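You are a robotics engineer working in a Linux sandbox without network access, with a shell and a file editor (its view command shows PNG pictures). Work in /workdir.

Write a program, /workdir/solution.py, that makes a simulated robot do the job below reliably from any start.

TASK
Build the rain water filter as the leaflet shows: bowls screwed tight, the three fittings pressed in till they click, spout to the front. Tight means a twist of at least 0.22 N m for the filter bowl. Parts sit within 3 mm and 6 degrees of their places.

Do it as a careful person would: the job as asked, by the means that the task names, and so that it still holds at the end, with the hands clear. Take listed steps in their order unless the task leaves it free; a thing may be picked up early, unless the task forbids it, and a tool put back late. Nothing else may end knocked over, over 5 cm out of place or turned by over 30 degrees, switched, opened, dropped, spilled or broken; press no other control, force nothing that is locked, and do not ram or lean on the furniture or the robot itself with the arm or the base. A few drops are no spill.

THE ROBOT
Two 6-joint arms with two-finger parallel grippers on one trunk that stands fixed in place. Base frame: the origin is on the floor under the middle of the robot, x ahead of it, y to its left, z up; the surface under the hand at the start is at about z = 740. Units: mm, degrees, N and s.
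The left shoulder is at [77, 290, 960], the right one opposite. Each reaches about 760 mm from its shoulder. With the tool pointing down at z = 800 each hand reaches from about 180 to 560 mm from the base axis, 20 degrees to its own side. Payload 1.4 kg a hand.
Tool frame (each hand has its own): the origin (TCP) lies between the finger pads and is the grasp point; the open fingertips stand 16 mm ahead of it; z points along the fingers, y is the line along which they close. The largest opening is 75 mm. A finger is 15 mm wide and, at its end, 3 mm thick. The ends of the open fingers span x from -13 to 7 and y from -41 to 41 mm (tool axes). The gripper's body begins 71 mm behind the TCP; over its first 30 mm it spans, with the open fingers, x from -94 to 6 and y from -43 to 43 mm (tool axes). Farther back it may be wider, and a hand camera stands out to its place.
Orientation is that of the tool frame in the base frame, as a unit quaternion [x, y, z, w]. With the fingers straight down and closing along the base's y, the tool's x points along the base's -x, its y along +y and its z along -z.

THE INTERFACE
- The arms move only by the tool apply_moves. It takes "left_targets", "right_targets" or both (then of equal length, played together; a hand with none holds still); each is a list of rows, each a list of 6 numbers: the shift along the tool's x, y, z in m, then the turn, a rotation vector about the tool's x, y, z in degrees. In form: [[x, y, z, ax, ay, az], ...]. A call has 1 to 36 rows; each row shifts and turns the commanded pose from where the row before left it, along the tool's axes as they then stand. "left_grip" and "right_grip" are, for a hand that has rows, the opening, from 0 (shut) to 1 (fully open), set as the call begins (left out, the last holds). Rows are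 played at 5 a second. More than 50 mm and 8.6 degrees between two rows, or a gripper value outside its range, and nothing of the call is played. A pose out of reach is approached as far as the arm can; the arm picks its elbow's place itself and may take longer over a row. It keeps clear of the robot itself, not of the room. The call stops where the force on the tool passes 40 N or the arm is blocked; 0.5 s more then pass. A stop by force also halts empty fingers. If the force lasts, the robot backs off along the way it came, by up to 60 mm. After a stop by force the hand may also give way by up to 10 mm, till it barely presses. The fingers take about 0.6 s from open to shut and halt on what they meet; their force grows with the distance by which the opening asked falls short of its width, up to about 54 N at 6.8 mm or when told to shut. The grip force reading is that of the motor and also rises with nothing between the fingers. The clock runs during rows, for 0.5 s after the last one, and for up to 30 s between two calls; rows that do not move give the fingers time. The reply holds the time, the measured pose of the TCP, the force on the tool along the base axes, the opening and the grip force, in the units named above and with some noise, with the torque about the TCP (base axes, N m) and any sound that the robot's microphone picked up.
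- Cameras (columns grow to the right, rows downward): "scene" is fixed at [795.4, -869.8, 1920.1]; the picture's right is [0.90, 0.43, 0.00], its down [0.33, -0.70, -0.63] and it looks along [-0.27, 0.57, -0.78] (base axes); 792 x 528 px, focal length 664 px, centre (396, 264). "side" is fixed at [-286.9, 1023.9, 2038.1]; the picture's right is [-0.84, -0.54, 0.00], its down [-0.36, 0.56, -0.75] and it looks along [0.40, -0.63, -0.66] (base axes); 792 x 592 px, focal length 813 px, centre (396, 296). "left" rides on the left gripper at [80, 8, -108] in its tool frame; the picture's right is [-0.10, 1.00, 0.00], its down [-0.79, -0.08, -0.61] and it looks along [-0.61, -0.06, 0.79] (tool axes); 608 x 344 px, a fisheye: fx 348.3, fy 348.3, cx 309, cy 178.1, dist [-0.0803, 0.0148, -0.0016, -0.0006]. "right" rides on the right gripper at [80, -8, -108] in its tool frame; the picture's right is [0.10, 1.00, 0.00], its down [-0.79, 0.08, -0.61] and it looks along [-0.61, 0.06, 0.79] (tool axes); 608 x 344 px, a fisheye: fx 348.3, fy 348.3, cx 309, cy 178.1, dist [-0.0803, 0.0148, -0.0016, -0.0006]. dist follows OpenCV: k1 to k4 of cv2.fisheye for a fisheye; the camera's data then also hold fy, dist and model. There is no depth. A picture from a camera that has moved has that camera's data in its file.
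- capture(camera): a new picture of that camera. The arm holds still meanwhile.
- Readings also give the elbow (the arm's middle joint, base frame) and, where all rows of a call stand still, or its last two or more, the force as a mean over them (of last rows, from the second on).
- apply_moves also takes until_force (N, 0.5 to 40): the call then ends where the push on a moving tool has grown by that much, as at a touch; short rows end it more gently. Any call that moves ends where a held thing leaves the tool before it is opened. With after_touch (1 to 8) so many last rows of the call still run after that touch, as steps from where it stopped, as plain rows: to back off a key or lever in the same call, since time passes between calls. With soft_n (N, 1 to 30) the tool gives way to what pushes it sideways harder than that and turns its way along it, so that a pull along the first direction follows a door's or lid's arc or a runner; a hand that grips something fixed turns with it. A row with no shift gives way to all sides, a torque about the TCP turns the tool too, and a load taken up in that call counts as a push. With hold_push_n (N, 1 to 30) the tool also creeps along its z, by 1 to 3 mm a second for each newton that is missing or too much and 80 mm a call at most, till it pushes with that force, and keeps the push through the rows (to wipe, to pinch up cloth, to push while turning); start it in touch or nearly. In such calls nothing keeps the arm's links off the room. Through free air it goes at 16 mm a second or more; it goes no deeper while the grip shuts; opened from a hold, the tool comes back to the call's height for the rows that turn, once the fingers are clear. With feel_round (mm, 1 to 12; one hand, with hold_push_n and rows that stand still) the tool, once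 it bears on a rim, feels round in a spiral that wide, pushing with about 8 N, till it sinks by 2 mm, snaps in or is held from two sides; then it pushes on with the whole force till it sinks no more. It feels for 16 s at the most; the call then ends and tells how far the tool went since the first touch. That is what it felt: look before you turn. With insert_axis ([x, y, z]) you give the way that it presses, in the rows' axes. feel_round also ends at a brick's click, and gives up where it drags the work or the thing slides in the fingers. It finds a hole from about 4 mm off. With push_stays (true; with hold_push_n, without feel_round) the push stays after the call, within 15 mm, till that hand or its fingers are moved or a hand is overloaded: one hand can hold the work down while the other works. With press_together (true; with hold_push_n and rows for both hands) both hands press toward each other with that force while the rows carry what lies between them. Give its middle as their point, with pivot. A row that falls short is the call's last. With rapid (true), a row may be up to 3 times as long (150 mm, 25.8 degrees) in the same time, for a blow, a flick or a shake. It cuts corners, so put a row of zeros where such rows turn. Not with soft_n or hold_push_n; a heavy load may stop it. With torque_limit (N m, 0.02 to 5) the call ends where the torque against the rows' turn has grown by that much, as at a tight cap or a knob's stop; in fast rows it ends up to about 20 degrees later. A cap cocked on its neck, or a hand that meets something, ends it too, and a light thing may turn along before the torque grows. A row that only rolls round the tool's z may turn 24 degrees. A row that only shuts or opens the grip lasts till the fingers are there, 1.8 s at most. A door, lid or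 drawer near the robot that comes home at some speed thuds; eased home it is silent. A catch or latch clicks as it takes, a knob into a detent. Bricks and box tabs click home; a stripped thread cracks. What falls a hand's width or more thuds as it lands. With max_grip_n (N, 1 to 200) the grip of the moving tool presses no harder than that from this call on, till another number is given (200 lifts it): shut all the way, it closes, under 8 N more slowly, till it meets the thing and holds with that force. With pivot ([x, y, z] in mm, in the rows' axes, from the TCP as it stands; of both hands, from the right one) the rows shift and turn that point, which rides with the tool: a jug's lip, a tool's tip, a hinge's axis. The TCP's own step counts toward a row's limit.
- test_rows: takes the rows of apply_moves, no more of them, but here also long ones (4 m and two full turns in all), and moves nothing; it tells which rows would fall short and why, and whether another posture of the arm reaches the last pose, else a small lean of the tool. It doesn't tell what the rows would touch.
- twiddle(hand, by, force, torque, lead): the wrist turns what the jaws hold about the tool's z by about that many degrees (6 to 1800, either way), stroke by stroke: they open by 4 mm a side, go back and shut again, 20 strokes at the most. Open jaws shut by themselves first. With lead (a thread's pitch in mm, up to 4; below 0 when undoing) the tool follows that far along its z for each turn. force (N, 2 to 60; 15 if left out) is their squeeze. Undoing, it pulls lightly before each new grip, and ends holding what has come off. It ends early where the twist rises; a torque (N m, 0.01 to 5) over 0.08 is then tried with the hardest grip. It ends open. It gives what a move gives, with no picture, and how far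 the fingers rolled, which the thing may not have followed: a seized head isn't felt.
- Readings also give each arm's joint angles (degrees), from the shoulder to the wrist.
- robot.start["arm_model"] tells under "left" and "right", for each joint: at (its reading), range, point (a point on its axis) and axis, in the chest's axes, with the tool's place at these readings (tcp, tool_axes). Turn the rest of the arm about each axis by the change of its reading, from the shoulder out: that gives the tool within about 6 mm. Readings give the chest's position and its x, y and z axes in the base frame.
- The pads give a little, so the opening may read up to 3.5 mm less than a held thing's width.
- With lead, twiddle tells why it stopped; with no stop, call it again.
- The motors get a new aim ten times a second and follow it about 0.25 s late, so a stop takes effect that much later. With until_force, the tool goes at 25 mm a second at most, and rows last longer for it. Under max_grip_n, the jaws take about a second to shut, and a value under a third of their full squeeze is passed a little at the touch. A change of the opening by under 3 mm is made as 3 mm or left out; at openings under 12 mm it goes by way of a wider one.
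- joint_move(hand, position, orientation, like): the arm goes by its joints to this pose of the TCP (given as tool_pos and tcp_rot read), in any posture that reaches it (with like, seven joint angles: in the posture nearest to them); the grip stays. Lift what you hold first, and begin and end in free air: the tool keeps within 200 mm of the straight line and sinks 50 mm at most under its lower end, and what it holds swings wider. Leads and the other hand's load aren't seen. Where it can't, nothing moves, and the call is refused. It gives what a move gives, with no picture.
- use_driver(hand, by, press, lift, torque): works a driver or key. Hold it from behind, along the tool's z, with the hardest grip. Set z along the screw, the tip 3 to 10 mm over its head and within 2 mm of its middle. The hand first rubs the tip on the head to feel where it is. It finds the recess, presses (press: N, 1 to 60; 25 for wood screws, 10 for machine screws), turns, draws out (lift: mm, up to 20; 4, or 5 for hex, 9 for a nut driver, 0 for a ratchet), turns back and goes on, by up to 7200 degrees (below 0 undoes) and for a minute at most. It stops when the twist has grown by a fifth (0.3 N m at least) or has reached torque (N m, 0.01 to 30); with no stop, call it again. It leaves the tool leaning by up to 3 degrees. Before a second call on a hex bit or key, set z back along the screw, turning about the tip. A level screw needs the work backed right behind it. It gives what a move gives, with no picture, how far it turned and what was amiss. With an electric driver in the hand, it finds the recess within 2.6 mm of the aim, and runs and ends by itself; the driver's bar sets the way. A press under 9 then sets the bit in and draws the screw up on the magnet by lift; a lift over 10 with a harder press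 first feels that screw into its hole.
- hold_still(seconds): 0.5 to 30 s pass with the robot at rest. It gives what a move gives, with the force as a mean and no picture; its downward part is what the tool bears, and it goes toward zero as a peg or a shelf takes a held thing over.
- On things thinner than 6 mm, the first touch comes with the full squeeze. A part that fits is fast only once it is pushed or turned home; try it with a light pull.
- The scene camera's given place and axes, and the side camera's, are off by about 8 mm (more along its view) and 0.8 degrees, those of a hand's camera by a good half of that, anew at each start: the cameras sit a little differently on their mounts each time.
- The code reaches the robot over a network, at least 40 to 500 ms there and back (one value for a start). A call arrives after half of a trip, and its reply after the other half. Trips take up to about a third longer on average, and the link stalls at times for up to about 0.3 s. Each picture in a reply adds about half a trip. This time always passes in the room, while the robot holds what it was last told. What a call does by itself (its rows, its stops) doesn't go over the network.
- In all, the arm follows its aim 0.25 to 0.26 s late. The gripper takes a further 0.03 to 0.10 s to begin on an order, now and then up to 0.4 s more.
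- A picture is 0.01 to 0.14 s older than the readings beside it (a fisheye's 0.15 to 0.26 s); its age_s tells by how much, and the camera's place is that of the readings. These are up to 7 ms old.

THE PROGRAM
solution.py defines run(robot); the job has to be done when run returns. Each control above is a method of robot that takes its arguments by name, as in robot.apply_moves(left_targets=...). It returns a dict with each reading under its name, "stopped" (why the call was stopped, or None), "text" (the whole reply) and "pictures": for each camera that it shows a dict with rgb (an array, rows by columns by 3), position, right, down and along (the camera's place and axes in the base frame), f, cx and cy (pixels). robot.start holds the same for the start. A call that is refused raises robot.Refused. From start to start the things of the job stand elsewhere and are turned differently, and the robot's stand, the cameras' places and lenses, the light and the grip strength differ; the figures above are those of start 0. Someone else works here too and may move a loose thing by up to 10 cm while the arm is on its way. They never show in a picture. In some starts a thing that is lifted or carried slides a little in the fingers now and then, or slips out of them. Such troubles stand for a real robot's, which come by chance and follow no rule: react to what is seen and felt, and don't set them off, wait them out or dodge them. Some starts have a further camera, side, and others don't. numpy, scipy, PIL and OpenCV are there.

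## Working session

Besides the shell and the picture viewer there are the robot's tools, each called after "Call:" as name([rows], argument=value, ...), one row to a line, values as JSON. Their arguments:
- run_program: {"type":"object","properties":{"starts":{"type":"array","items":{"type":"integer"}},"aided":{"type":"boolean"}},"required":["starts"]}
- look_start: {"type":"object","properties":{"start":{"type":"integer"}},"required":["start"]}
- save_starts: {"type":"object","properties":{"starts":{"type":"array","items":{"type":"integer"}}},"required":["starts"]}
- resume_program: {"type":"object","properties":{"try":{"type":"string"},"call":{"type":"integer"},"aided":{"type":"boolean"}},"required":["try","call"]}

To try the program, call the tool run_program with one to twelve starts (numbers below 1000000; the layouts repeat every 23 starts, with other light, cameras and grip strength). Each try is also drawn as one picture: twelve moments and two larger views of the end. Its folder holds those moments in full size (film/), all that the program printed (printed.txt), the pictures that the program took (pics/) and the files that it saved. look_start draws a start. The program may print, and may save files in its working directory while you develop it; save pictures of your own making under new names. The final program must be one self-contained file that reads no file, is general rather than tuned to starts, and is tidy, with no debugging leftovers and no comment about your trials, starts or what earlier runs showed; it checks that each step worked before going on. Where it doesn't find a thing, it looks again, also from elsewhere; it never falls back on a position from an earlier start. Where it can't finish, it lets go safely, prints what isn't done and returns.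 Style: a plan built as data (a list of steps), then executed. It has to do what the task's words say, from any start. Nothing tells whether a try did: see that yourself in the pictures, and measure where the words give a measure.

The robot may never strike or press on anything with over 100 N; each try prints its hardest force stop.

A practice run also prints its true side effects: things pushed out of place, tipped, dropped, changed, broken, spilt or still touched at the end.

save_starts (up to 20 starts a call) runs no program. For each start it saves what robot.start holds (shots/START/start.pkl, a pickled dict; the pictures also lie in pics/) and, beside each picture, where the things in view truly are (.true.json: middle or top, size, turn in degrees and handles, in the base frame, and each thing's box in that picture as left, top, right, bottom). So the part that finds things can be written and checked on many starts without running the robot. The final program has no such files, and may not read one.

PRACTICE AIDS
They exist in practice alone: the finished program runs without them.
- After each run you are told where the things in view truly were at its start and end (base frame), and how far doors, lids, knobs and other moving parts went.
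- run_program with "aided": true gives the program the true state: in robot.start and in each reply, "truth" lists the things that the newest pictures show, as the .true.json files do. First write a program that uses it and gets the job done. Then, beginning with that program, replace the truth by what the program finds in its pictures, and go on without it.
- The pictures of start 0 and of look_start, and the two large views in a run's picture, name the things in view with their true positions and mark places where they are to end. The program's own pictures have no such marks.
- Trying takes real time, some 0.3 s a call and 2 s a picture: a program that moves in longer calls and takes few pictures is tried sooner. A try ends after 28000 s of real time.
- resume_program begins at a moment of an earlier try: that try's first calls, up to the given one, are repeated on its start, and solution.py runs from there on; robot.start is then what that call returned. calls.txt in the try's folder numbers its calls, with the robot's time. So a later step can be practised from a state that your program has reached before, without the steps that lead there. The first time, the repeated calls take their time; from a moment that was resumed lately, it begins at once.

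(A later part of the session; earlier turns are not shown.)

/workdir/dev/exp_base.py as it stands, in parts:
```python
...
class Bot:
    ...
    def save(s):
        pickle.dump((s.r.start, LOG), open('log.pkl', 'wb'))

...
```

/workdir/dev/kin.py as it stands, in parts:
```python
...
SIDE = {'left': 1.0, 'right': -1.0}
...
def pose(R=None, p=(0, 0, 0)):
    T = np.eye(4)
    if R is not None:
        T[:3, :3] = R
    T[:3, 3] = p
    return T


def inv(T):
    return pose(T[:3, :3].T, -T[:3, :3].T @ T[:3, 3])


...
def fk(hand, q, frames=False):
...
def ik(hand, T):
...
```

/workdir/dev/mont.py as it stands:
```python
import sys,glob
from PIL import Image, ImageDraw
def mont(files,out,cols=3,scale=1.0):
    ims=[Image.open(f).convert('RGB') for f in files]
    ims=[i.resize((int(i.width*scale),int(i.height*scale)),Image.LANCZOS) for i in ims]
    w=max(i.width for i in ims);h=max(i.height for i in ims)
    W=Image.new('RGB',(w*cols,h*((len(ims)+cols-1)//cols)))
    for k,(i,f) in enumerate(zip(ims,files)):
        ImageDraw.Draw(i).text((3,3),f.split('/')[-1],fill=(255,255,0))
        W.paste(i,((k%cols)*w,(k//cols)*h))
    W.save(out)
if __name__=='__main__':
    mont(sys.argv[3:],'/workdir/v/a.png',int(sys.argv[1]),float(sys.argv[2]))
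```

Call:
run_program(starts=[2,13,14], aided=true)

```text
start 2: the program ran to its end; ended at 228 s after 186 calls; force stops 0; side effects: none; picture: runs/005_start2/film.png
truly, at the start (base frame, mm): rubber seal middle [288.0, 83.0, 759.0], turned -69.0 degrees; pleated cartridge middle [257.0, 271.0, 781.0], turned -137.0 degrees; rubber seal middle [320.0, -1.0, 759.0], turned -69.0 degrees; carbon cartridge middle [362.0, 410.0, 781.0], turned 48.0 degrees; rubber seal middle [353.0, -85.0, 759.0], turned -69.0 degrees; resin cartridge middle [554.0, 236.0, 781.0], turned 150.0 degrees; filter bowl middle [527.0, -386.0, 789.0], turned -117.0 degrees; filter bowl middle [481.0, -516.0, 789.0], turned -51.0 degrees; filter bowl middle [365.0, -418.0, 789.0], turned -78.0 degrees; hose tail middle [567.0, -117.0, 750.0], turned -56.0 degrees; pressure gauge middle [605.0, -211.0, 760.0], turned 176.0 degrees; outlet spout middle [262.0, -349.0, 748.0], turned 57.0 degrees; fittings holder middle [320.0, -260.0, 751.0], turned -90.0 degrees; seal rest middle [320.0, -1.0, 748.0], turned -69.0 degrees
truly, at the end (base frame, mm): rubber seal middle [288.0, 83.0, 759.0], turned -69.0 degrees; pleated cartridge middle [257.0, 271.0, 781.0], turned -137.0 degrees; rubber seal middle [320.0, -1.0, 759.0], turned -69.0 degrees; carbon cartridge middle [362.0, 410.0, 781.0], turned 48.0 degrees; rubber seal middle [353.0, -85.0, 759.0], turned -69.0 degrees; resin cartridge middle [554.0, 236.0, 781.0], turned 150.0 degrees; filter bowl middle [527.0, -386.0, 789.0], turned -117.0 degrees; filter bowl middle [481.0, -516.0, 789.0], turned -51.0 degrees; filter bowl middle [365.0, -418.0, 789.0], turned -78.0 degrees; hose tail middle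 [567.0, -117.0, 750.0], turned -56.0 degrees; pressure gauge middle [605.0, -211.0, 760.0], turned 176.0 degrees; outlet spout middle [262.0, -349.0, 748.0], turned 57.0 degrees; seal rest middle [320.0, -1.0, 748.0], turned -69.0 degrees; fittings holder middle [320.0, -260.0, 751.0], turned -90.0 degrees; leaflet middle [762.0, -58.0, 873.0], turned -85.0 degrees
57.5 875.9] err [-0.5  1.9 -8.7] [ 1.6  1.  -0.7] dq [ 0.2  1.9 -1.   0.9  0.8 -0.6] F [8.0, -4.8, 0.7] T [0.1, 0.01, -0.06] o 75.0 0.1
t 175.5 left [368.8 -70.2 883.2] err [-1.6 -3.5  5.6] [-1.2 -0.5 -1.6] dq [ 0.3 -1.1  0.6 -0.9 -0.7 -1.2] F [-7.8, 10.4, -2.3] T [-0.08, 0.03, -0.09] o 75.0 0.1
t 178.4 left [338.2  74.4 871.6] err [-1.2  2.5 -6. ] [1.6 1.1 0.6] dq [ 0.1  1.4 -0.7  0.9  0.8  0.5] F [5.4, -5.1, -0.5] T [0.11, 0.02, 0.08] o 75.0 0.0
t 180.8 left [375.8 129.4 898.2] err [-0.1  0.7  0.6] [ 0.1 -1.   1.2] dq [ 0.1 -1.   1.2 -1.2  0.8  1.2] F [-7.1, 2.3, -1.1] T [0.01, -0.09, 0.11] o 75.0 0.0
t 183.7 left [293.   66.7 908.7] err [ 1.   0.4 -1.6] [ 0.6  1.1 -1.3] dq [-0.5  1.2 -1.1  0.9 -0.7 -1.6] F [5.3, -3.7, 0.7] T [0.01, 0.12, -0.11] o 75.0 0.1
t 186.6 left [343.5 -78.  888.7] err [1.1 2.6 2.4] [-0.7 -0.6 -0.6] dq [-0.4 -1.5  2.  -1.6 -0.1 -1. ] F [-6.4, 8.6, -2.5] T [-0.07, -0.02, -0.06] o 75.0 0.2
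t 191.4 left [437.4 115.1 874.3] err [ 3.5 -2.3 -5.1] [ 0.8 -0.5  0.6] dq [ 0.3  1.1 -0.7 -0.6  1.   0.9] F [7.4, -3.8, 0.0] T [0.02, -0.03, 0.07] o 75.0 0.0
t 195.6 left [347.7 -19.4 900.5] err [-0.   0.3  3.9] [-1.   0.1 -0.8] dq [-0.3 -1.   0.7 -0.6 -0.7 -1.2] F [-8.3, 10.3, -2.5] T [-0.1, 0.05, -0.05] o 75.0 0.1
t 199.9 left [401.2 194.5 920.6] err [-1.9 -0.5 -5.9] [0.9 0.7 1.1] dq [0.4 1.  0.1 0.  0.7 1.5] F [6.5, -3.8, 1.4] T [0.09, 0.07, 0.08] o 75.0 0.0
t 202.1 left [376.7 139.4 898.4] err [ 0.6  2.4 -5.6] [ 1.7  0.8 -0.6] dq [ 0.1  1.5 -0.7  0.7  1.  -0.7] F [7.0, -3.3, 0.8] T [0.1, 0.05, -0.03] o 75.0 0.0
t 205.3 left [362.  -64.4 901.1] err [-1.5 -2.7  4. ] [-0.8 -0.4 -1. ] dq [ 0.3 -0.7  0.5 -0.5 -0.5 -0.6] F [-6.7, 7.8, -2.6] T [-0.12, -0.03, -0.09] o 75.0 0.1
t 208.7 left [384.9 180.2 881.7] err [-1.5 -3.5 -4.5] [-0.1  1.6  0.5] dq [ 0.4  1.6 -1.1  0.9 -0.4  1.2] F [6.0, -3.5, -0.5] T [0.0, 0.11, 0.07] o 75.0 0.0
t 213.9 left [337.6 -79.3 918.8] err [ 0.5 -0.4  5. ] [-1.1 -0.1 -0.8] dq [-0.2 -1.1  0.8 -0.9 -0.5 -1. ] F [-7.6, 10.7, -3.3] T [-0.07, -0.01, -0.07] o 75.0 0.1
t 217.7 left [348.6 -53.3 922.1] err [-2.2 -1.5 -6.6] [1.3 0.3 0.9] dq [ 0.5  1.3 -0.7  0.6  0.9  1.3] F [3.9, -6.1, 2.1] T [0.11, -0.02, 0.08] o 75.0 0.1
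t 221.4 left [390.3   4.  875.8] err [-4.5 -1.8 -9. ] [ 0.6  1.6 -1.3] dq [ 0.3  1.7 -0.9  0.8 -0.4 -0.9] F [8.1, -7.2, 0.8] T [-0.01, 0.08, -0.09] o 75.0 0.0
t 226.7 left [477.7 109.7 882.3] err [-6.   0.9  4.7] [0.9 0.4 1. ] dq [ 0.4 -0.9  0.4  1.   0.8  1.4] F [-11.8, 4.2, -1.3] T [0.12, 0.08, 0.09] o 75.0 0.0

start 13: the program ran to its end; ended at 249 s after 186 calls; force stops 0; side effects: none; picture: runs/005_start13/film.png
truly, at the start (base frame, mm): rubber seal middle [292.0, 122.0, 759.0], turned -87.0 degrees; pleated cartridge middle [538.0, 212.0, 781.0], turned 41.0 degrees; rubber seal middle [297.0, 32.0, 759.0], turned -87.0 degrees; carbon cartridge middle [630.0, 287.0, 781.0], turned 23.0 degrees; rubber seal middle [302.0, -58.0, 759.0], turned -87.0 degrees; resin cartridge middle [435.0, 291.0, 781.0], turned 178.0 degrees; filter bowl middle [544.0, -361.0, 789.0], turned -78.0 degrees; filter bowl middle [518.0, -472.0, 789.0], turned -86.0 degrees; filter bowl middle [439.0, -372.0, 789.0], turned -80.0 degrees; hose tail middle [371.0, -49.0, 750.0], turned 73.0 degrees; pressure gauge middle [561.0, -573.0, 760.0], turned -165.0 degrees; outlet spout middle [310.0, -301.0, 775.0], turned -28.0 degrees; seal rest middle [297.0, 32.0, 748.0], turned -87.0 degrees; fittings holder middle [317.0, -217.0, 751.0], turned -88.0 degrees
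truly, at the end (base frame, mm): rubber seal middle [292.0, 122.0, 759.0], turned -87.0 degrees; pleated cartridge middle [538.0, 212.0, 781.0], turned 41.0 degrees; rubber seal middle [297.0, 32.0, 759.0], turned -87.0 degrees; carbon cartridge middle [630.0, 287.0, 781.0], turned 23.0 degrees; rubber seal middle [302.0, -58.0, 759.0], turned -87.0 degrees; resin cartridge middle [435.0, 291.0, 781.0], turned 178.0 degrees; filter bowl middle [544.0, -361.0, 789.0], turned -78.0 degrees; filter bowl middle [518.0, -472.0, 789.0], turned -86.0 degrees; filter bowl middle [439.0, -372.0, 789.0], turned -80.0 degrees; hose tail middle [371.0, -49.0, 750.0], turned 73.0 degrees; pressure gauge middle [561.0, -573.0, 760.0], turned -165.0 degrees; outlet spout middle [310.0, -301.0, 775.0], turned -28.0 degrees; seal rest middle [297.0, 32.0, 748.0], turned -87.0 degrees; fittings holder middle [317.0, -217.0, 751.0], turned -88.0 degrees; leaflet middle [712.0, -153.0, 873.0], turned -92.0 degrees
90.6] err [ 5.4 -1.  -7. ] [0.9 0.1 0.5] dq [ 0.2  1.9 -1.3 -0.3  0.9  0.6] F [8.0, -3.5, -0.7] T [0.06, -0.04, 0.06] o 75.0 0.0
t 189.3 left [323.1 106.  906.9] err [-0.2  1.7 -3.4] [ 0.7  1.2 -1.2] dq [-0.3  1.2 -0.8  0.8 -0.5 -1.5] F [6.2, -2.2, 0.8] T [0.01, 0.06, -0.1] o 75.0 0.0
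t 192.5 left [373.3 -42.5 890.6] err [-0.4  0.1  4.3] [-0.8 -0.5 -1.1] dq [-0.1 -1.1  1.  -0.9 -0.4 -1.1] F [-7.3, 8.1, -1.8] T [-0.09, 0.03, -0.07] o 75.0 0.1
t 197.5 left [465.7 154.8 885.9] err [ 0.5 -0.6  6.5] [ 0.6 -1.   1. ] dq [ 0.3 -1.   0.2 -0.2  0.9  1.4] F [-9.9, 3.2, -1.6] T [0.03, -0.06, 0.09] o 75.0 0.0
t 202.1 left [380.3  16.9 887. ] err [ 1.2 -1.4 -9.6] [ 0.5  1.3 -1.2] dq [-0.1  2.  -1.2  0.1 -0.5 -1.5] F [9.4, -6.9, 1.8] T [-0.07, 0.03, -0.06] o 75.0 0.1
t 206.7 left [434.9 232.2 921.6] err [ 0.5 -0.8 -4.9] [1.2 1.1 1. ] dq [ 0.4  1.8 -1.3  0.9  0.9  1.4] F [7.7, -2.7, 1.3] T [0.08, 0.05, 0.09] o 75.0 0.0
t 209.3 left [409.6 179.1 899.2] err [ 2.2  4.1 -4.8] [ 1.7  1.3 -1. ] dq [-0.2  2.  -1.7  1.7  0.8 -1.4] F [7.3, -2.0, 0.8] T [0.1, 0.01, -0.05] o 75.0 0.0
t 212.8 left [395.  -23.  901.8] err [0.2 0.7 4.7] [-0.8 -0.6 -1.2] dq [-0.2 -1.3  1.2 -0.8 -0.6 -1.2] F [-7.8, 7.6, -0.7] T [-0.1, -0.05, -0.1] o 75.0 0.0
t 216.6 left [416.4 220.2 883.1] err [-1.3 -1.5 -3.1] [-0.3  1.7  0.7] dq [-0.   1.4 -1.4  1.4 -0.5  0.7] F [7.0, -2.6, 0.5] T [-0.05, 0.11, 0.07] o 75.0 0.0
t 222.2 left [368.6 -39.4 919.8] err [0.2 1.4 6. ] [-1.  -0.3 -1.2] dq [-0.4 -1.4  1.  -0.8 -0.6 -1.6] F [-8.4, 8.6, -3.3] T [-0.11, -0.01, -0.04] o 75.0 0.0
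t 226.5 left [377.9 -12.2 935.1] err [-4.2  1.6  6.4] [ 0.6 -0.1  0.7] dq [ 0.3 -0.9  0.1  1.   0.6  1. ] F [-8.1, 5.3, -2.9] T [0.09, 0.04, 0.09] o 75.0 0.1
t 230.5 left [425.7  40.3 897.1] err [-0.4 -3.5 12.3] [-0.8 -1.  -1.5] dq [ 0.4 -0.9 -1.1  0.9 -0.3 -1.1] F [-1.1, 0.6, 2.4] T [-0.02, 0.08, -0.09] o 75.0 0.3
t 236.2 left [514.7 144.7 886.3] err [-0.3 -2.2  8.7] [ 0.4 -1.   0.7] dq [ 0.5 -0.9 -0.2  0.2  0.9  1.2] F [-9.6, 3.2, -1.2] T [0.03, -0.08, 0.08] o 75.0 0.1
t 239.0 left [454.6  90.7 929.3] err [ 5.  -5.4 -4.6] [-0.7  0.4 -1.5] dq [-0.   1.8 -2.2  0.2 -1.  -1.4] F [9.2, -5.4, 2.1] T [-0.07, -0.01, -0.1] o 75.0 0.1
t 244.0 left [360.5 -93.3 876.7] err [ 0.9 -0.5  8.5] [-1.   0.2 -1. ] dq [-0.3 -1.2  0.1 -0.2 -0.7 -1.5] F [-7.4, 11.4, -1.9] T [-0.06, 0.05, -0.08] o 75.0 0.1
t 247.6 left [352.8 -94.6 867.1] err [ -1.1   1.8 -11.4] [1.5 0.7 1. ] dq [ 0.1  1.9 -0.9  0.9  0.6  1.2] F [8.2, -12.8, 1.1] T [0.08, 0.0, 0.07] o 75.0 0.1

start 14: the program ran to its end; ended at 270 s after 186 calls; force stops 0; side effects: none; picture: runs/005_start14/film.png
truly, at the start (base frame, mm): rubber seal middle [427.0, 297.0, 759.0], turned -90.0 degrees; pleated cartridge middle [706.0, 181.0, 781.0], turned 39.0 degrees; rubber seal middle [427.0, 207.0, 759.0], turned -90.0 degrees; carbon cartridge middle [541.0, 280.0, 781.0], turned -132.0 degrees; rubber seal middle [426.0, 117.0, 759.0], turned -90.0 degrees; resin cartridge middle [301.0, 233.0, 781.0], turned -104.0 degrees; filter bowl middle [614.0, -342.0, 789.0], turned -87.0 degrees; filter bowl middle [496.0, -453.0, 789.0], turned -125.0 degrees; filter bowl middle [488.0, -346.0, 789.0], turned -63.0 degrees; hose tail middle [295.0, -286.0, 750.0], turned -49.0 degrees; pressure gauge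 middle [466.0, -18.0, 760.0], turned -30.0 degrees; outlet spout middle [387.0, -347.0, 775.0], turned -26.0 degrees; fittings holder middle [392.0, -262.0, 751.0], turned -86.0 degrees; seal rest middle [427.0, 207.0, 748.0], turned -90.0 degrees
truly, at the end (base frame, mm): rubber seal middle [427.0, 297.0, 759.0], turned -90.0 degrees; pleated cartridge middle [706.0, 181.0, 781.0], turned 39.0 degrees; rubber seal middle [427.0, 207.0, 759.0], turned -90.0 degrees; carbon cartridge middle [541.0, 280.0, 781.0], turned -132.0 degrees; rubber seal middle [426.0, 117.0, 759.0], turned -90.0 degrees; resin cartridge middle [301.0, 233.0, 781.0], turned -104.0 degrees; filter bowl middle [614.0, -342.0, 789.0], turned -87.0 degrees; filter bowl middle [496.0, -453.0, 789.0], turned -125.0 degrees; filter bowl middle [488.0, -346.0, 789.0], turned -63.0 degrees; hose tail middle [295.0, -286.0, 750.0], turned -49.0 degrees; pressure gauge middle [466.0, -18.0, 760.0], turned -30.0 degrees; outlet spout middle [387.0, -347.0, 775.0], turned -26.0 degrees; seal rest middle [427.0, 207.0, 748.0], turned -90.0 degrees; fittings holder middle [392.0, -262.0, 751.0], turned -86.0 degrees; leaflet middle [776.0, -95.0, 873.0], turned -93.0 degrees
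6 891.1] err [ 0.1 -0.6  4.8] [-0.9 -0.5 -1. ] dq [-0.2 -1.   0.8 -0.8 -0.6 -1. ] F [-9.6, 7.0, -3.0] T [-0.09, -0.01, -0.04] o 75.0 0.1
t 206.2 left [427.1  59.6 902.5] err [-1.7 -4.5  5.9] [-1.4 -0.4  0.5] dq [ 0.1 -1.   0.2 -0.2 -1.   0.7] F [-9.3, 5.6, -1.5] T [-0.11, -0.03, 0.05] o 75.0 0.1
t 211.2 left [483.3 279.2 919.3] err [-0.9  0.4 -7.2] [0.5 1.4 1.1] dq [ 0.1  1.5 -0.7  0.6  0.4  1.2] F [7.3, -2.0, -0.3] T [0.03, 0.04, 0.08] o 75.0 0.0
t 214.2 left [457.1 225.6 897. ] err [-0.   4.8 -7. ] [ 1.   1.5 -0.6] dq [-0.4  1.6 -1.   1.2  0.4 -1.2] F [8.9, -1.5, 0.4] T [0.1, 0.02, -0.03] o 75.0 0.1
t 218.2 left [443.4  23.8 901.5] err [-1.2  1.7  4.4] [-0.5 -0.5 -0.8] dq [-0.2 -1.4  1.3 -0.6 -0.4 -0.9] F [-8.2, 6.2, -2.5] T [-0.05, -0.04, -0.07] o 75.0 0.1
t 222.5 left [465.6 265.  881. ] err [-1.8 -2.5 -5.2] [-0.5  1.5  0.3] dq [ 0.2  1.3 -0.8  1.  -0.4  0.7] F [8.3, -0.8, 0.3] T [0.0, 0.08, 0.06] o 75.0 0.2
t 228.6 left [418.6   7.  920.1] err [0.5 2.  6.3] [-1.  -0.3 -1. ] dq [-0.5 -1.5  1.2 -0.9 -0.7 -1.5] F [-9.8, 8.3, -3.6] T [-0.09, -0.02, -0.05] o 75.0 0.0
t 233.2 left [429.6  31.9 934.9] err [-2.2 -0.1  6.2] [ 0.2 -0.7  0.5] dq [ 0.3 -1.3  0.9 -0.2  0.7  0.9] F [-2.9, 0.8, 0.7] T [0.12, 0.02, 0.05] o 75.0 0.0
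t 237.6 left [475.7  86.1 898. ] err [-0.1 -3.5 13.2] [-1.  -1.2 -1.5] dq [ 0.3 -1.2 -0.7  0.5 -0.5 -1.2] F [-0.4, -1.2, 3.4] T [0.01, 0.09, -0.06] o 75.0 0.1
t 243.1 left [499.1 143.9 921.8] err [ -0.3   2.  -12.1] [-0.   1.5  1.3] dq [-0.5  1.5  0.1 -0.1 -0.6  0.9] F [0.8, -0.1, -2.9] T [-0.06, -0.04, 0.04] o 75.0 0.0
t 248.6 left [410.8 -47.1 881. ] err [ 1.5 -0.1 12.8] [-1.3 -0.  -1.1] dq [-0.5 -1.4 -0.4  0.4 -1.  -1.6] F [2.2, -1.4, 2.7] T [0.0, 0.1, -0.05] o 75.0 0.0
t 252.6 left [402.2 -48.7 867.2] err [ -1.4   1.9 -11.3] [1.3 0.8 1. ] dq [ 0.1  1.6 -0.3  0.4  0.5  0.9] F [8.3, -9.2, 0.8] T [0.11, 0.04, 0.07] o 75.0 0.0
t 256.6 left [382.5 174.5 887.3] err [-1.4 -0.1 -4.1] [0.7 1.2 0.6] dq [ 0.2  1.3 -0.8  1.   0.3  0.7] F [5.8, -3.4, 0.8] T [0.05, 0.02, 0.11] o 75.0 0.0
t 260.0 left [449.3 172.8 890. ] err [-0.2  1.2  3.3] [ 0.3 -1.1  0.9] dq [ 0.1 -1.2  1.2 -1.   0.7  0.9] F [-9.4, 0.4, -1.1] T [0.0, -0.08, 0.05] o 75.0 0.1
t 263.8 left [390.   94.2 924.7] err [-1.7  1.6 -1.9] [-0.5  0.5 -1.2] dq [-0.3 -0.6  1.3 -0.8 -0.9 -1.5] F [-6.9, 4.7, -2.9] T [-0.1, -0.01, -0.04] o 75.0 0.0
t 267.7 left [493. 112. 871.] err [-5.2  1.1  4.7] [0.5 0.5 0.5] dq [ 0.2 -0.7  0.   1.4  0.3  0.6] F [-9.5, 3.8, -0.1] T [0.08, 0.08, 0.07] o 75.0 0.1
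```

```bash
cd /workdir/dev; cat > data.py <<'E'
from kin import *
import pickle
np.set_printoptions(precision=2,suppress=True,linewidth=170)
def load(run):
    return pickle.load(open(f'/workdir/runs/{run}/log.pkl','rb'))
def qof(rep,h): return np.delete(rep[h+'_joint angles'],2)
def jac(h,q):
    T,P,A=fk(h,q,True)
    return np.vstack([np.cross(A,T[:3,3]-P).T/1000,A.T])
E
python3 - <<'E'
from data import *
for run in ('005_start2','005_start13','005_start14'):
    st,L=load(run)
    for h in SIDE:
        X=[];Y=[];D=[];S=[];pq=None;qs=[]
        for i,(k,rep,cmd) in enumerate(L):
            if k=='snap '+h:
                q=qof(rep,h);qc=ik(h,cmd[h])
                w=np.r_[rep[h+'_contact_force'],rep[h+'_torque']]
                X.append(qc-q);Y.append(jac(h,q).T@w);qs.append(q)
                D.append(q-qof(L[i-2][1],h)); S.append(np.sign(qc-pq) if pq is not None else 0*q);pq=qc
        X=np.array(X);Y=np.array(Y);S=np.array(S)
        k=[np.polyfit(np.radians(X[:,j]),Y[:,j],1) for j in range(6)]
        print(run,h,'k',np.array(k)[:,0],'off',np.array(k)[:,1],'res',np.array([np.std(Y[:,j]-np.polyval(k[j],np.radians(X[:,j]))) for j in range(6)]))
        print('   lag+',np.array([np.median(X[S[:,j]>0,j]) for j in range(6)]),'lag-',np.array([np.median(X[S[:,j]<0,j]) for j in range(6)]),'settle',np.abs(D).mean(0))
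print(np.c_[X,S])
E
```

```text
Traceback (most recent call last):
  File "<stdin>", line 8, in <module>
  File "/workdir/dev/data.py", line 6, in qof
    def qof(rep,h): return np.delete(rep[h+'_joint angles'],2)
                                     ~~~^^^^^^^^^^^^^^^^^^^
KeyError: 'left_joint angles'
```

```bash
cd /workdir/dev; python3 - <<'E'
from data import *
st,L=load('005_start2')
for i in (0,1,3,100,101,102,103): print(i,L[i][0],[k for k in L[i][1]])
print(L[101][1]['text']);print(L[102][1]['text'])
print([ (t['name'],t['centre']) for t in L[3][1]['truth']][:3], type(L[3][1]['truth']))
E
```

```text
0 move ['stopped', 'text', 'time', 'left_tool_pos', 'left_tcp_rot', 'left_contact_force', 'left_torque', 'left_opening', 'left_finger_force', 'left_joint angles', 'left_elbow', 'right_tool_pos', 'right_tcp_rot', 'right_contact_force', 'right_torque', 'right_opening', 'right_finger_force', 'right_joint angles', 'right_elbow', "left joints allow a turn about the tool's z of", 'chest position', 'chest axes', 'truth', 'pictures']
1 move ['stopped', 'text', 'time', 'left_tool_pos', 'left_tcp_rot', 'left_contact_force', 'left_torque', 'left_opening', 'left_finger_force', 'left_joint angles', 'left_elbow', 'right_tool_pos', 'right_tcp_rot', 'right_contact_force', 'right_torque', 'right_opening', 'right_finger_force', 'right_joint angles', 'right_elbow', "right joints allow a turn about the tool's z of", 'chest position', 'chest axes', 'truth', 'pictures']
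3 snap right ['stopped', 'text', 'taken', 'truth', 'pictures']
100 move ['stopped', 'text', 'time', 'left_tool_pos', 'left_tcp_rot', 'left_contact_force', 'left_torque', 'left_opening', 'left_finger_force', 'left_joint angles', 'left_elbow', 'right_tool_pos', 'right_tcp_rot', 'right_contact_force', 'right_torque', 'right_opening', 'right_finger_force', 'right_joint angles', 'right_elbow', "left joints allow a turn about the tool's z of", 'chest position', 'chest axes', 'truth', 'pictures']
101 move ['stopped', 'text', 'time', 'left_tool_pos', 'left_tcp_rot', 'left_contact_force', 'left_mean force', 'left_torque', 'left_opening', 'left_finger_force', 'left_joint angles', 'left_elbow', 'right_tool_pos', 'right_tcp_rot', 'right_contact_force', 'right_mean force', 'right_torque', 'right_opening', 'right_finger_force', 'right_joint angles', 'right_elbow', "left joints allow a turn about the tool's z of", 'chest position', 'chest axes', 'truth', 'pictures']
102 snap left ['stopped', 'text', 'taken', 'truth', 'pictures']
103 move ['stopped', 'text', 'time', 'left_tool_pos', 'left_tcp_rot', 'left_contact_force', 'left_torque', 'left_opening', 'left_finger_force', 'left_joint angles', 'left_elbow', 'right_tool_pos', 'right_tcp_rot', 'right_contact_force', 'right_torque', 'right_opening', 'right_finger_force', 'right_joint angles', 'right_elbow', "left joints allow a turn about the tool's z of", 'chest position', 'chest axes', 'truth', 'pictures']
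time: 136.7
left_tool_pos: [335.0, 40.5, 899.1]
left_tcp_rot: [0.399, 0.908, -0.035, 0.12]
left_contact_force: [4.3, -4.2, 0.4]
left_mean force: [5.61, -4.74, 0.67]
left_torque: [0.0, 0.1, -0.07]
left_opening: 75.0
left_finger_force: 0.0
left_joint angles: [44.2, 21.6, 0.0, 96.5, 47.6, 91.0, -3.5]
left_elbow: [144.0, 217.9, 1205.0]
right_tool_pos: [302.0, -447.0, 999.5]
right_tcp_rot: [0.278, 0.957, -0.018, 0.078]
right_contact_force: [5.1, -2.2, 2.7]
right_mean force: [4.98, -2.07, 2.72]
right_torque: [0.08, 0.04, -0.05]
right_opening: 75.0
right_finger_force: 0.1
right_joint angles: [-31.7, 3.7, 0.0, 95.5, 71.7, 89.6, 0.7]
right_elbow: [91.0, -319.1, 1223.0]
left joints allow a turn about the tool's z of: [120.0, -120.0]
chest position: [0.1, 0.2, 960.1]
chest axes: [[1.0, 0.0, 0.0], [0.0, 1.0, 0.0], [0.0, 0.0, 1.0]]
taken
[('rubber seal', [288.0, 83.0, 759.0]), ('pleated cartridge', [257.0, 271.0, 781.0]), ('rubber seal', [320.0, -1.0, 759.0])] <class 'list'>
```

```bash
cd /workdir/dev; python3 - <<'E'
from data import *
for run in ('005_start2','005_start13','005_start14'):
    st,L=load(run)
    for h in SIDE:
        X=[];Y=[];D=[];S=[];pq=None;qs=[]
        for i,(k,rep,cmd) in enumerate(L):
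            if k=='snap '+h:
                rep=L[i-1][1]
                q=qof(rep,h);qc=ik(h,cmd[h])
                w=np.r_[rep[h+'_contact_force'],rep[h+'_torque']]
                X.append(qc-q);Y.append(jac(h,q).T@w);qs.append(q)
                D.append(q-qof(L[i-2][1],h)); S.append(np.sign(qc-pq) if pq is not None else 0*q);pq=qc
        X=np.array(X);Y=np.array(Y);S=np.array(S)
        k=[np.polyfit(np.radians(X[:,j]),Y[:,j],1) for j in range(6)]
        print(run,h,'k',np.array(k)[:,0],'off',np.array(k)[:,1],'res',np.array([np.std(Y[:,j]-np.polyval(k[j],np.radians(X[:,j]))) for j in range(6)]))
        print('   lag+',np.array([np.median(X[S[:,j]>0,j]) for j in range(6)]),'lag-',np.array([np.median(X[S[:,j]<0,j]) for j in range(6)]),'settle',np.abs(D).mean(0))
print(np.c_[X,S,Y][:14])
E
```

```text
005_start2 left k [ -22.61   45.99 -151.32  100.81    1.5   -14.35] off [ 0.05  0.57  0.27  0.43 -0.01 -0.08] res [0.33 0.61 1.29 1.81 0.16 0.27]
   lag+ [0.22 1.02 0.74 0.53 0.44 0.5 ] lag- [-0.3  -1.39 -0.74 -0.55 -0.6  -0.63] settle [0.01 0.02 0.04 0.2  0.15 0.5 ]
005_start2 right k [ -12.19   37.96 -170.54   95.49   -5.3   -14.1 ] off [ 0.01  0.42  0.28  0.8   0.03 -0.14] res [0.44 0.48 1.01 1.46 0.17 0.24]
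   lag+ [0.11 0.93 0.73 0.42 0.72 0.64] lag- [-0.37 -1.16 -0.72 -0.78 -0.76 -0.78] settle [0.02 0.03 0.06 0.22 0.12 0.52]
005_start13 left k [ -43.18   47.11 -157.74  105.41    3.09  -14.44] off [ 0.17  0.47  1.    0.63 -0.06 -0.04] res [0.33 0.56 1.38 2.   0.13 0.26]
   lag+ [0.14 1.1  1.06 0.46 0.28 0.78] lag- [-0.3  -1.68 -0.87 -0.77 -0.66 -0.62] settle [0.01 0.03 0.13 0.22 0.13 0.47]
005_start13 right k [ -22.73   34.55 -156.04  125.44   -0.86  -11.63] off [-0.    0.32  0.58  1.08  0.06 -0.03] res [0.47 0.52 0.97 1.49 0.16 0.28]
   lag+ [0.42 1.07 0.98 0.3  0.58 0.7 ] lag- [-0.21 -1.31 -0.69 -0.77 -0.7  -0.53] settle [0.02 0.03 0.08 0.23 0.12 0.47]
005_start14 left k [ -44.03   33.8  -154.06   76.46    3.04  -13.29] off [ 0.12  0.37  0.14  0.72 -0.01 -0.05] res [0.37 0.86 1.19 2.01 0.16 0.22]
   lag+ [0.25 1.27 0.8  0.51 0.55 0.7 ] lag- [-0.14 -1.5  -0.9  -0.58 -0.33 -0.36] settle [0.03 0.01 0.05 0.15 0.12 0.48]
005_start14 right k [ -60.21   41.21 -154.08   76.48   -4.2    -8.6 ] off [ 0.02  0.69  0.5   0.55  0.04 -0.03] res [0.42 0.53 1.35 1.94 0.16 0.29]
   lag+ [0.22 1.05 0.81 0.81 0.59 0.45] lag- [-0.17 -1.54 -0.73 -0.8  -0.5  -0.59] settle [0.03 0.04 0.07 0.2  0.13 0.47]
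[[-0.28 -1.02  0.94 -1.29  0.67 -0.39  0.    0.    0.    0.    0.   -0.    0.76 -0.31 -1.99 -1.41 -0.48  0.17]
 [ 0.23  1.32 -1.19  0.79 -0.49  0.51  1.    1.   -1.    1.   -1.    1.    0.8   2.18  3.76  3.39  0.08 -0.7 ]
 [-0.24 -1.68  0.87 -0.74 -0.06 -0.4  -1.   -1.    1.   -1.    1.   -1.    0.6  -0.86 -2.84 -2.11 -0.23 -0.12]
 [ 0.16  1.48 -1.2   1.1  -0.21 -0.41  1.    1.   -1.    1.   -1.   -1.   -0.4   1.37  3.    2.3   0.18  0.28]
 [ 0.02 -1.54  0.7   0.59 -0.58  0.21 -1.   -1.    1.    1.   -1.    1.   -0.13 -0.62 -2.61 -2.24  0.15 -0.31]
 [ 0.15 -1.6  -0.79  0.68  0.59  0.54  1.   -1.   -1.    1.    1.    1.   -0.11  1.12  0.44 -0.32  0.12 -0.03]
 [ 0.34  1.03 -0.65 -0.66  0.52 -0.51  1.    1.   -1.   -1.    1.   -1.   -0.46  1.77  3.76  3.06  0.1   0.08]
 [-0.15 -1.46  0.67 -0.57 -0.46 -0.5  -1.   -1.    1.   -1.   -1.   -1.    0.   -0.43 -2.19 -1.64  0.   -0.04]
 [ 0.32 -1.43  0.8  -0.68  0.75  0.46  1.   -1.    1.   -1.    1.    1.   -0.3  -0.44 -2.21 -1.57  0.08  0.18]
 [-0.01  0.58  0.54 -0.11  0.64 -0.71  1.    1.   -1.    1.    1.   -1.   -0.05  2.28  3.56  3.36 -0.08 -0.39]
 [ 0.06 -1.95  1.14 -0.87 -0.43 -0.52 -1.   -1.    1.   -1.   -1.   -1.   -0.15 -0.46 -2.35 -2.19  0.14 -0.27]
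 [-0.17  1.08 -0.67 -0.6  -0.57  0.43 -1.    1.   -1.   -1.   -1.    1.   -0.01  1.05  3.18  2.82  0.13  0.23]
 [ 0.13 -1.43  0.81 -0.67  0.72  0.64  1.   -1.    1.   -1.    1.    1.   -0.14 -0.23 -1.94 -1.49  0.02  0.08]
 [ 0.32  1.4  -1.48  1.    0.52 -0.62  1.    1.   -1.    1.   -1.   -1.   -0.43  1.53  3.5   2.79  0.01  0.19]]
```

```bash
cd /workdir/dev; python3 - <<'E'
from data import *
from scipy.optimize import least_squares
rows=[]
for run in ('005_start2','005_start13','005_start14'):
    st,L=load(run)
    for h in SIDE:
        for i,(k,rep,cmd) in enumerate(L):
            if k=='snap '+h:
                rep=L[i-1][1]
                q=qof(rep,h);qc=ik(h,cmd[h])
                rows.append((jac(h,q),np.radians(qc-q),np.array(rep[h+'_mean force']),np.array(rep[h+'_torque']),h,q))
def m1(J,t): return np.linalg.lstsq(J[:3].T,t,rcond=None)[0]
def m2(J,t): return np.linalg.solve(J[:3,:3].T,t[:3])
def m3(J,t): return np.linalg.solve(J.T,t)[:3]
for m in (m1,m2,m3):
    r=least_squares(lambda k:np.concatenate([m(J,k*e)-F for J,e,F,T,h,q in rows]),np.ones(6)*-10,loss='soft_l1')
    print(m.__name__,r.x,np.std(r.fun),np.median(abs(r.fun)))
for m in (lambda J,t:np.linalg.solve(J[3:,3:].T,t[3:]),lambda J,t:np.linalg.solve(J.T,t)[3:],lambda J,t:np.linalg.lstsq(J[3:].T,t,rcond=None)[0]):
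    r=least_squares(lambda k:np.concatenate([m(J,k*e)-T for J,e,F,T,h,q in rows]),np.ones(6)*-10)
    print(r.x,np.std(r.fun))
E
```

```text
m1 [ -58.48  -22.4  -293.27  -23.03  -16.03  -94.53] 2.727932515793173 1.1830663959071512
m2 [ -46.91   20.36 -133.73  -10.    -10.    -10.  ] 3.2925500666446252 1.5593113517012855
m3 [-48.14 -50.52 -33.    -2.9   23.74  -2.69] 2.1334782928945795 0.8705364983938519
[-10.    13.43  -9.16  -5.81  -6.17  -5.77] 0.03317756877368407
[ 4.99 -0.87  0.73 -3.57 -5.45 -5.45] 0.03537404483125515
[ -0.01  -2.71  -3.51 -18.01  -6.43 -11.23] 0.03295478956271729
```

```bash
cd /workdir/dev; python3 - <<'E'
from data import *
from scipy.optimize import least_squares
rows=[]
for run in ('005_start2','005_start13','005_start14'):
    st,L=load(run)
    for h in SIDE:
        for i,(k,rep,cmd) in enumerate(L):
            if k=='snap '+h:
                rep=L[i-1][1]
                q=qof(rep,h);qc=ik(h,cmd[h])
                rows.append((fk(h,q,True),np.radians(qc-q),np.array(rep[h+'_mean force']),np.array(rep[h+'_torque']),h,q))
for pi in (3,4):
    def m(fr,t):
        T,P,A=fr
        J=np.cross(A[:3],P[pi]-P[:3])/1000
        return np.linalg.solve(J,t[:3])
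    r=least_squares(lambda k:np.concatenate([m(J,k*e)-F for J,e,F,T,h,q in rows]),np.ones(6)*-10,loss='soft_l1')
    print(pi,r.x,np.std(r.fun),np.median(abs(r.fun)))
    Y=np.array([np.cross(J[2][:3],J[1][pi]-J[1][:3])/1000@F for J,e,F,T,h,q in rows]);X=np.degrees([e[:3] for J,e,F,T,h,q in rows])
    print(np.c_[X,Y][:12])
E
```

```text
3 [-42.14 -49.42 -34.32 -10.   -10.   -10.  ] 2.150683627863812 0.851613617774138
[[ 0.04  1.17 -1.6   0.   -0.96  0.82]
 [-0.3   1.16 -1.26  0.32 -0.86  0.53]
 [ 0.22 -1.38  0.88 -0.19  1.11 -0.62]
 [ 0.39  1.26 -1.43 -0.29 -1.04  0.86]
 [-0.26 -1.42  0.28  0.32  1.32 -0.05]
 [-0.27 -1.22  0.25  0.16  1.02 -0.75]
 [ 0.04  1.02 -0.57 -0.14 -1.09  0.57]
 [ 0.07  0.93  0.77 -0.07 -1.09 -0.72]
 [ 0.39 -1.8   1.09 -0.25  1.21 -0.46]
 [-0.47 -1.78  1.13  0.24  1.24 -0.61]
 [-0.64 -1.3   0.63  0.34  0.97 -0.82]
 [-0.11  1.18 -1.03 -0.16 -1.08  0.84]]
4 [-43.96 -30.43 -67.27 -10.   -10.   -10.  ] 2.4429624055648316 0.9602159910679008
[[ 0.04  1.17 -1.6   0.   -0.35  1.43]
 [-0.3   1.16 -1.26  0.33 -0.4   0.99]
 [ 0.22 -1.38  0.88 -0.19  0.57 -1.16]
 [ 0.39  1.26 -1.43 -0.3  -0.27  1.64]
 [-0.26 -1.42  0.28  0.32  0.88 -0.49]
 [-0.27 -1.22  0.25  0.16  0.45 -1.33]
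 [ 0.04  1.02 -0.57 -0.14 -0.13  1.52]
 [ 0.07  0.93  0.77 -0.07 -1.15 -0.78]
 [ 0.39 -1.8   1.09 -0.26  0.66 -1.02]
 [-0.47 -1.78  1.13  0.25  0.65 -1.2 ]
 [-0.64 -1.3   0.63  0.36  0.44 -1.34]
 [-0.11  1.18 -1.03 -0.16 -0.26  1.66]]
```

```bash
cd /workdir/dev; python3 - <<'E'
from data import *
st,L=load('005_start2')
for t in L[3][1]['truth'][:4]: print(t)
print(len(L[3][1]['truth']),len(L[4][1]['truth']))
import json
print(json.load(open('/workdir/shots/2/pics/000_right.true.json'))['things'][:3])
E
cd ..; python3 dev/mont.py 3 1 $(ls runs/005_start13/pics/*right.png | tail -n +2 | head -6) $(ls runs/005_start14/pics/*left.png | tail -n +8 | head -6)
```

```text
{'name': 'rubber seal', 'centre': [288.0, 83.0, 759.0], 'size': [58.0, 58.0, 6.0], 'yaw': -69.0, 'tilt': 0, 'foot_top_z': [756.0, 761.0]}
{'name': 'pleated cartridge', 'centre': [257.0, 271.0, 781.0], 'size': [36.0, 36.0, 82.0], 'yaw': -137.0, 'tilt': 0, 'foot_top_z': [740.0, 822.0]}
{'name': 'rubber seal', 'centre': [320.0, -1.0, 759.0], 'size': [58.0, 58.0, 6.0], 'yaw': -69.0, 'tilt': 0, 'foot_top_z': [756.0, 761.0]}
{'name': 'carbon cartridge', 'centre': [362.0, 410.0, 781.0], 'size': [36.0, 36.0, 82.0], 'yaw': 48.0, 'tilt': 0, 'foot_top_z': [740.0, 822.0]}
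14 15
[{'name': 'rubber seal', 'centre': [288.0, 83.0, 759.0], 'size': [58.0, 58.0, 6.0], 'yaw': -69.0, 'tilt': 0, 'foot_top_z': [756.0, 761.0], 'box': [478, 32, 529, 90]}, {'name': 'pleated cartridge', 'centre': [257.0, 271.0, 781.0], 'size': [36.0, 36.0, 82.0], 'yaw': -137.0, 'tilt': 0, 'foot_top_z': [740.0, 822.0], 'box': [580, 54, 635, 112]}, {'name': 'rubber seal', 'centre': [320.0, -1.0, 759.0], 'size': [58.0, 58.0, 6.0], 'yaw': -69.0, 'tilt': 0, 'foot_top_z': [756.0, 761.0], 'box': [407, 45, 464, 101]}]
```

View /workdir/v/a.png

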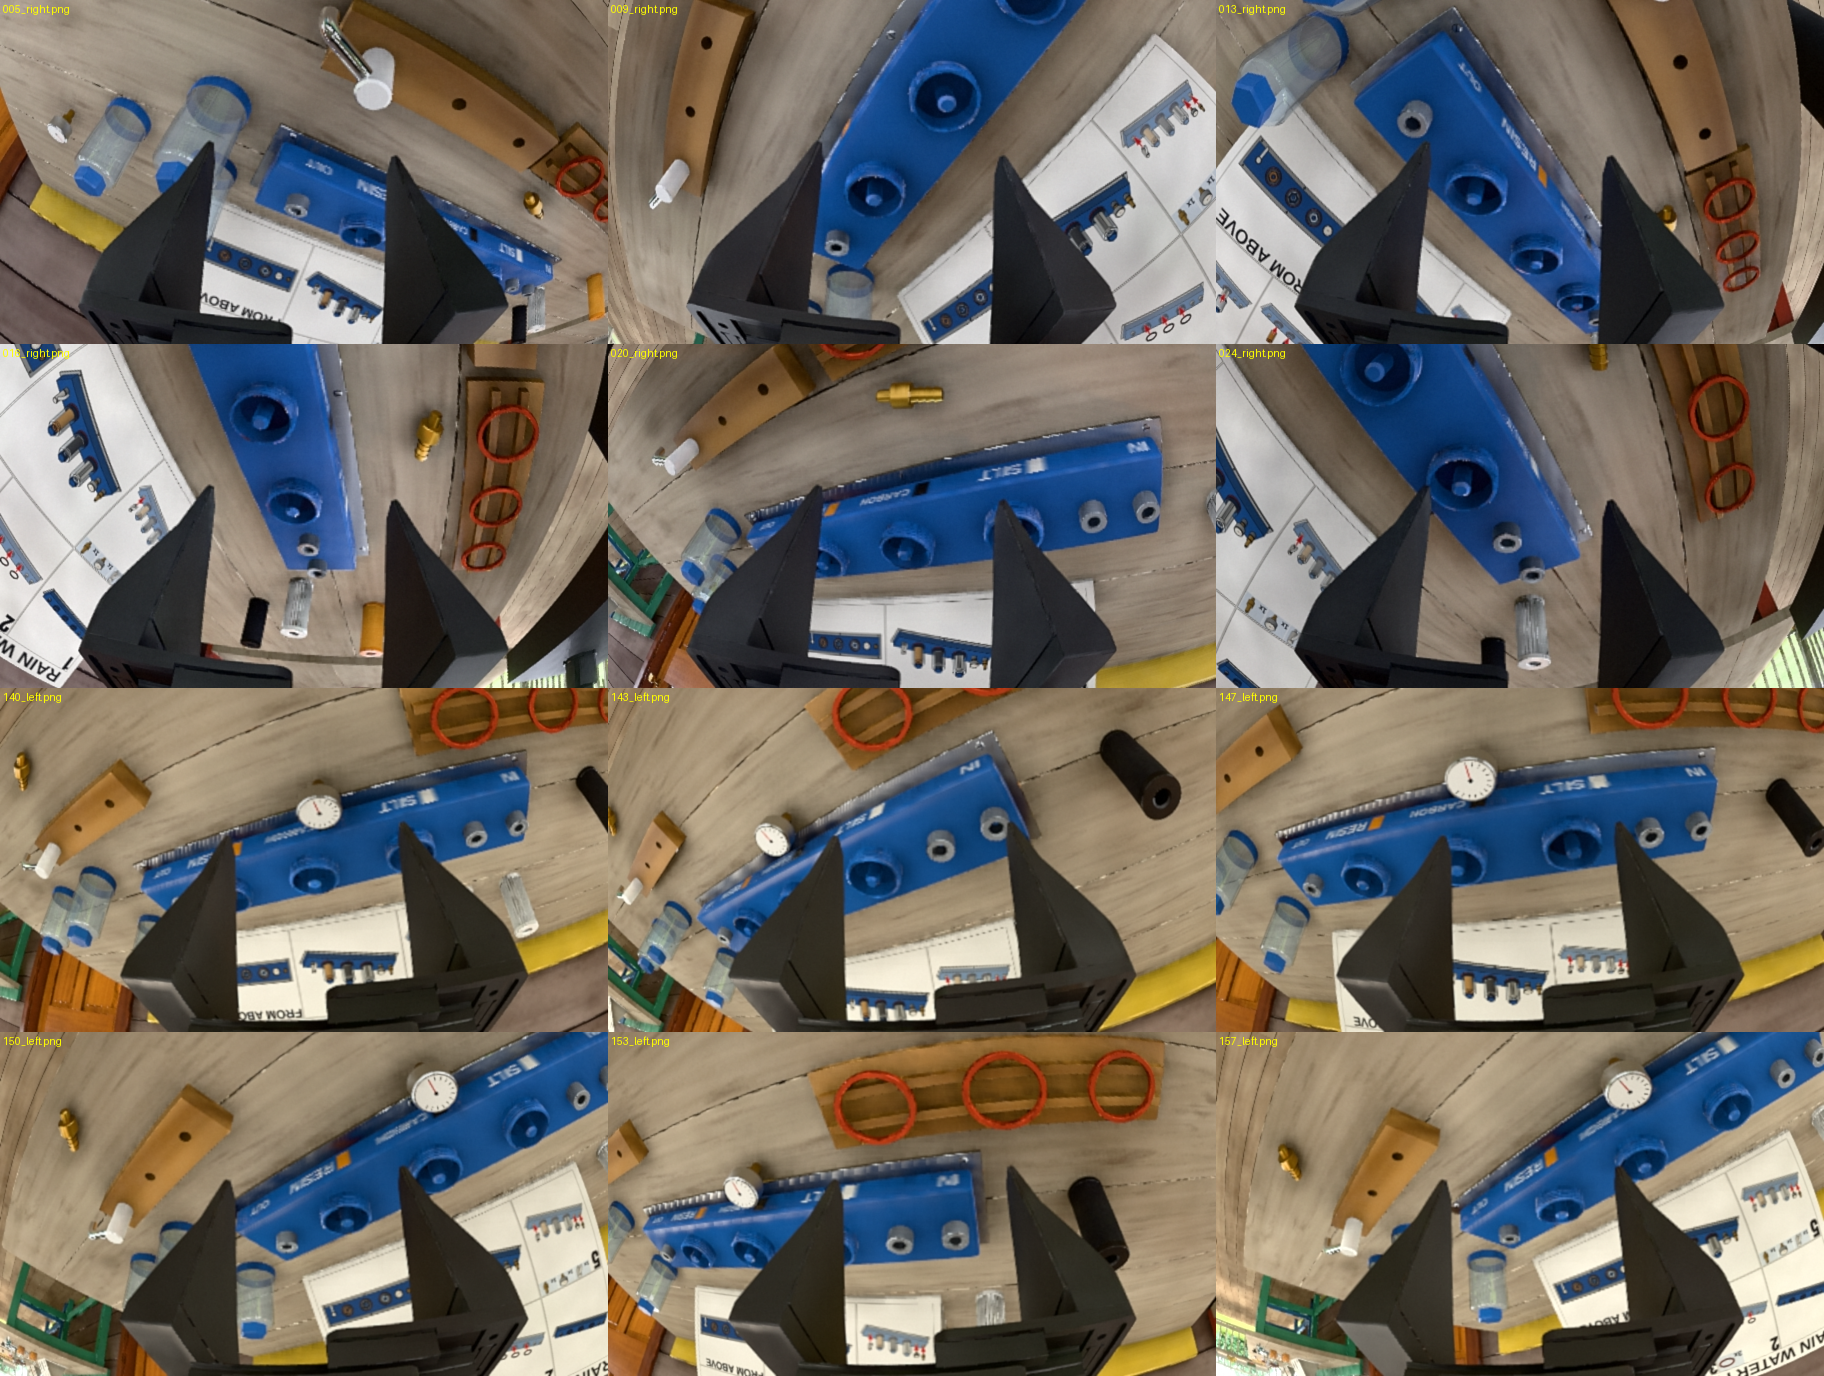

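```bash
cd /workdir/dev; cat > vis.py <<'E'
from kin import *
from scipy.spatial import ConvexHull


class Lens:
    def __init__(self, pic):
        self.h, self.w = pic['rgb'].shape[:2]
        self.f = np.array([pic['f'], pic.get('fy', pic['f'])])
        self.c = np.array([pic['cx'], pic['cy']]) - 0.5
        self.k = np.asarray(pic['dist'], float) if pic.get('model') == 'fisheye' else None
        if self.k is not None:
            self.angles = np.linspace(0, 1.35, 400)
            self.bent = self.bend(self.angles)

    def bend(self, t):
        u = t * t
        k = self.k
        return t * (1 + u * (k[0] + u * (k[1] + u * (k[2] + u * k[3]))))

    def project(self, X):
        if self.k is None:
            return X[..., :2] / np.maximum(X[..., 2:], 1e-6) * self.f + self.c
        r = np.maximum(np.hypot(X[..., 0], X[..., 1]), 1e-9)
        t = np.arctan2(r, X[..., 2])
        d = self.bend(np.minimum(t, 1.35)) + np.maximum(t - 1.35, 0)
        return X[..., :2] * (d / r)[..., None] * self.f + self.c

    def rays(self, uv):
        m = (np.asarray(uv, float) - self.c) / self.f
        d = np.maximum(np.hypot(m[..., 0], m[..., 1]), 1e-9)
        t = np.arctan(d) if self.k is None else np.interp(d, self.bent, self.angles)
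        return np.concatenate([m * (np.sin(t) / d)[..., None], np.cos(t)[..., None]], -1)


def apply(T, X):
    return np.asarray(X, float) @ T[:3, :3].T + T[:3, 3]


def stated(pic):
    u, _, v = np.linalg.svd(np.array([pic['right'], pic['down'], pic['along']]).T)
    return pose(u @ v, pic['position'])


def twist(x):
    return pose(cv2.Rodrigues(np.radians(np.asarray(x[3:6], float)))[0], x[:3])
E
python3 - <<'E'
from data import *
from vis import *
from PIL import Image
st,L=load('005_start13')
ims=[]
pics=[r['pictures']['right'] for k,r,c in L if k=='snap right']
def rect(p,z,x0,y0):
    ys,xs=np.meshgrid(y0-np.arange(1200)*.5,x0-np.arange(300)*.5)
    uv=Lens(p).project(apply(inv(stated(p)),np.dstack([xs,ys,0*xs+z])))
    im=cv2.remap(p['rgb'],uv[...,0].astype('f4'),uv[...,1].astype('f4'),cv2.INTER_LINEAR)
    for k in range(0,1200,100): im[:12,k]=255
    return im
ims=[rect(st['pictures']['scene'],770,570,200),rect(st['pictures']['side'],770,570,200),rect(pics[4],770,570,200),rect(pics[2],770,570,200)]
Image.fromarray(np.vstack(ims)).save('/workdir/v/a.png')
E
```

```text
(no output)
```

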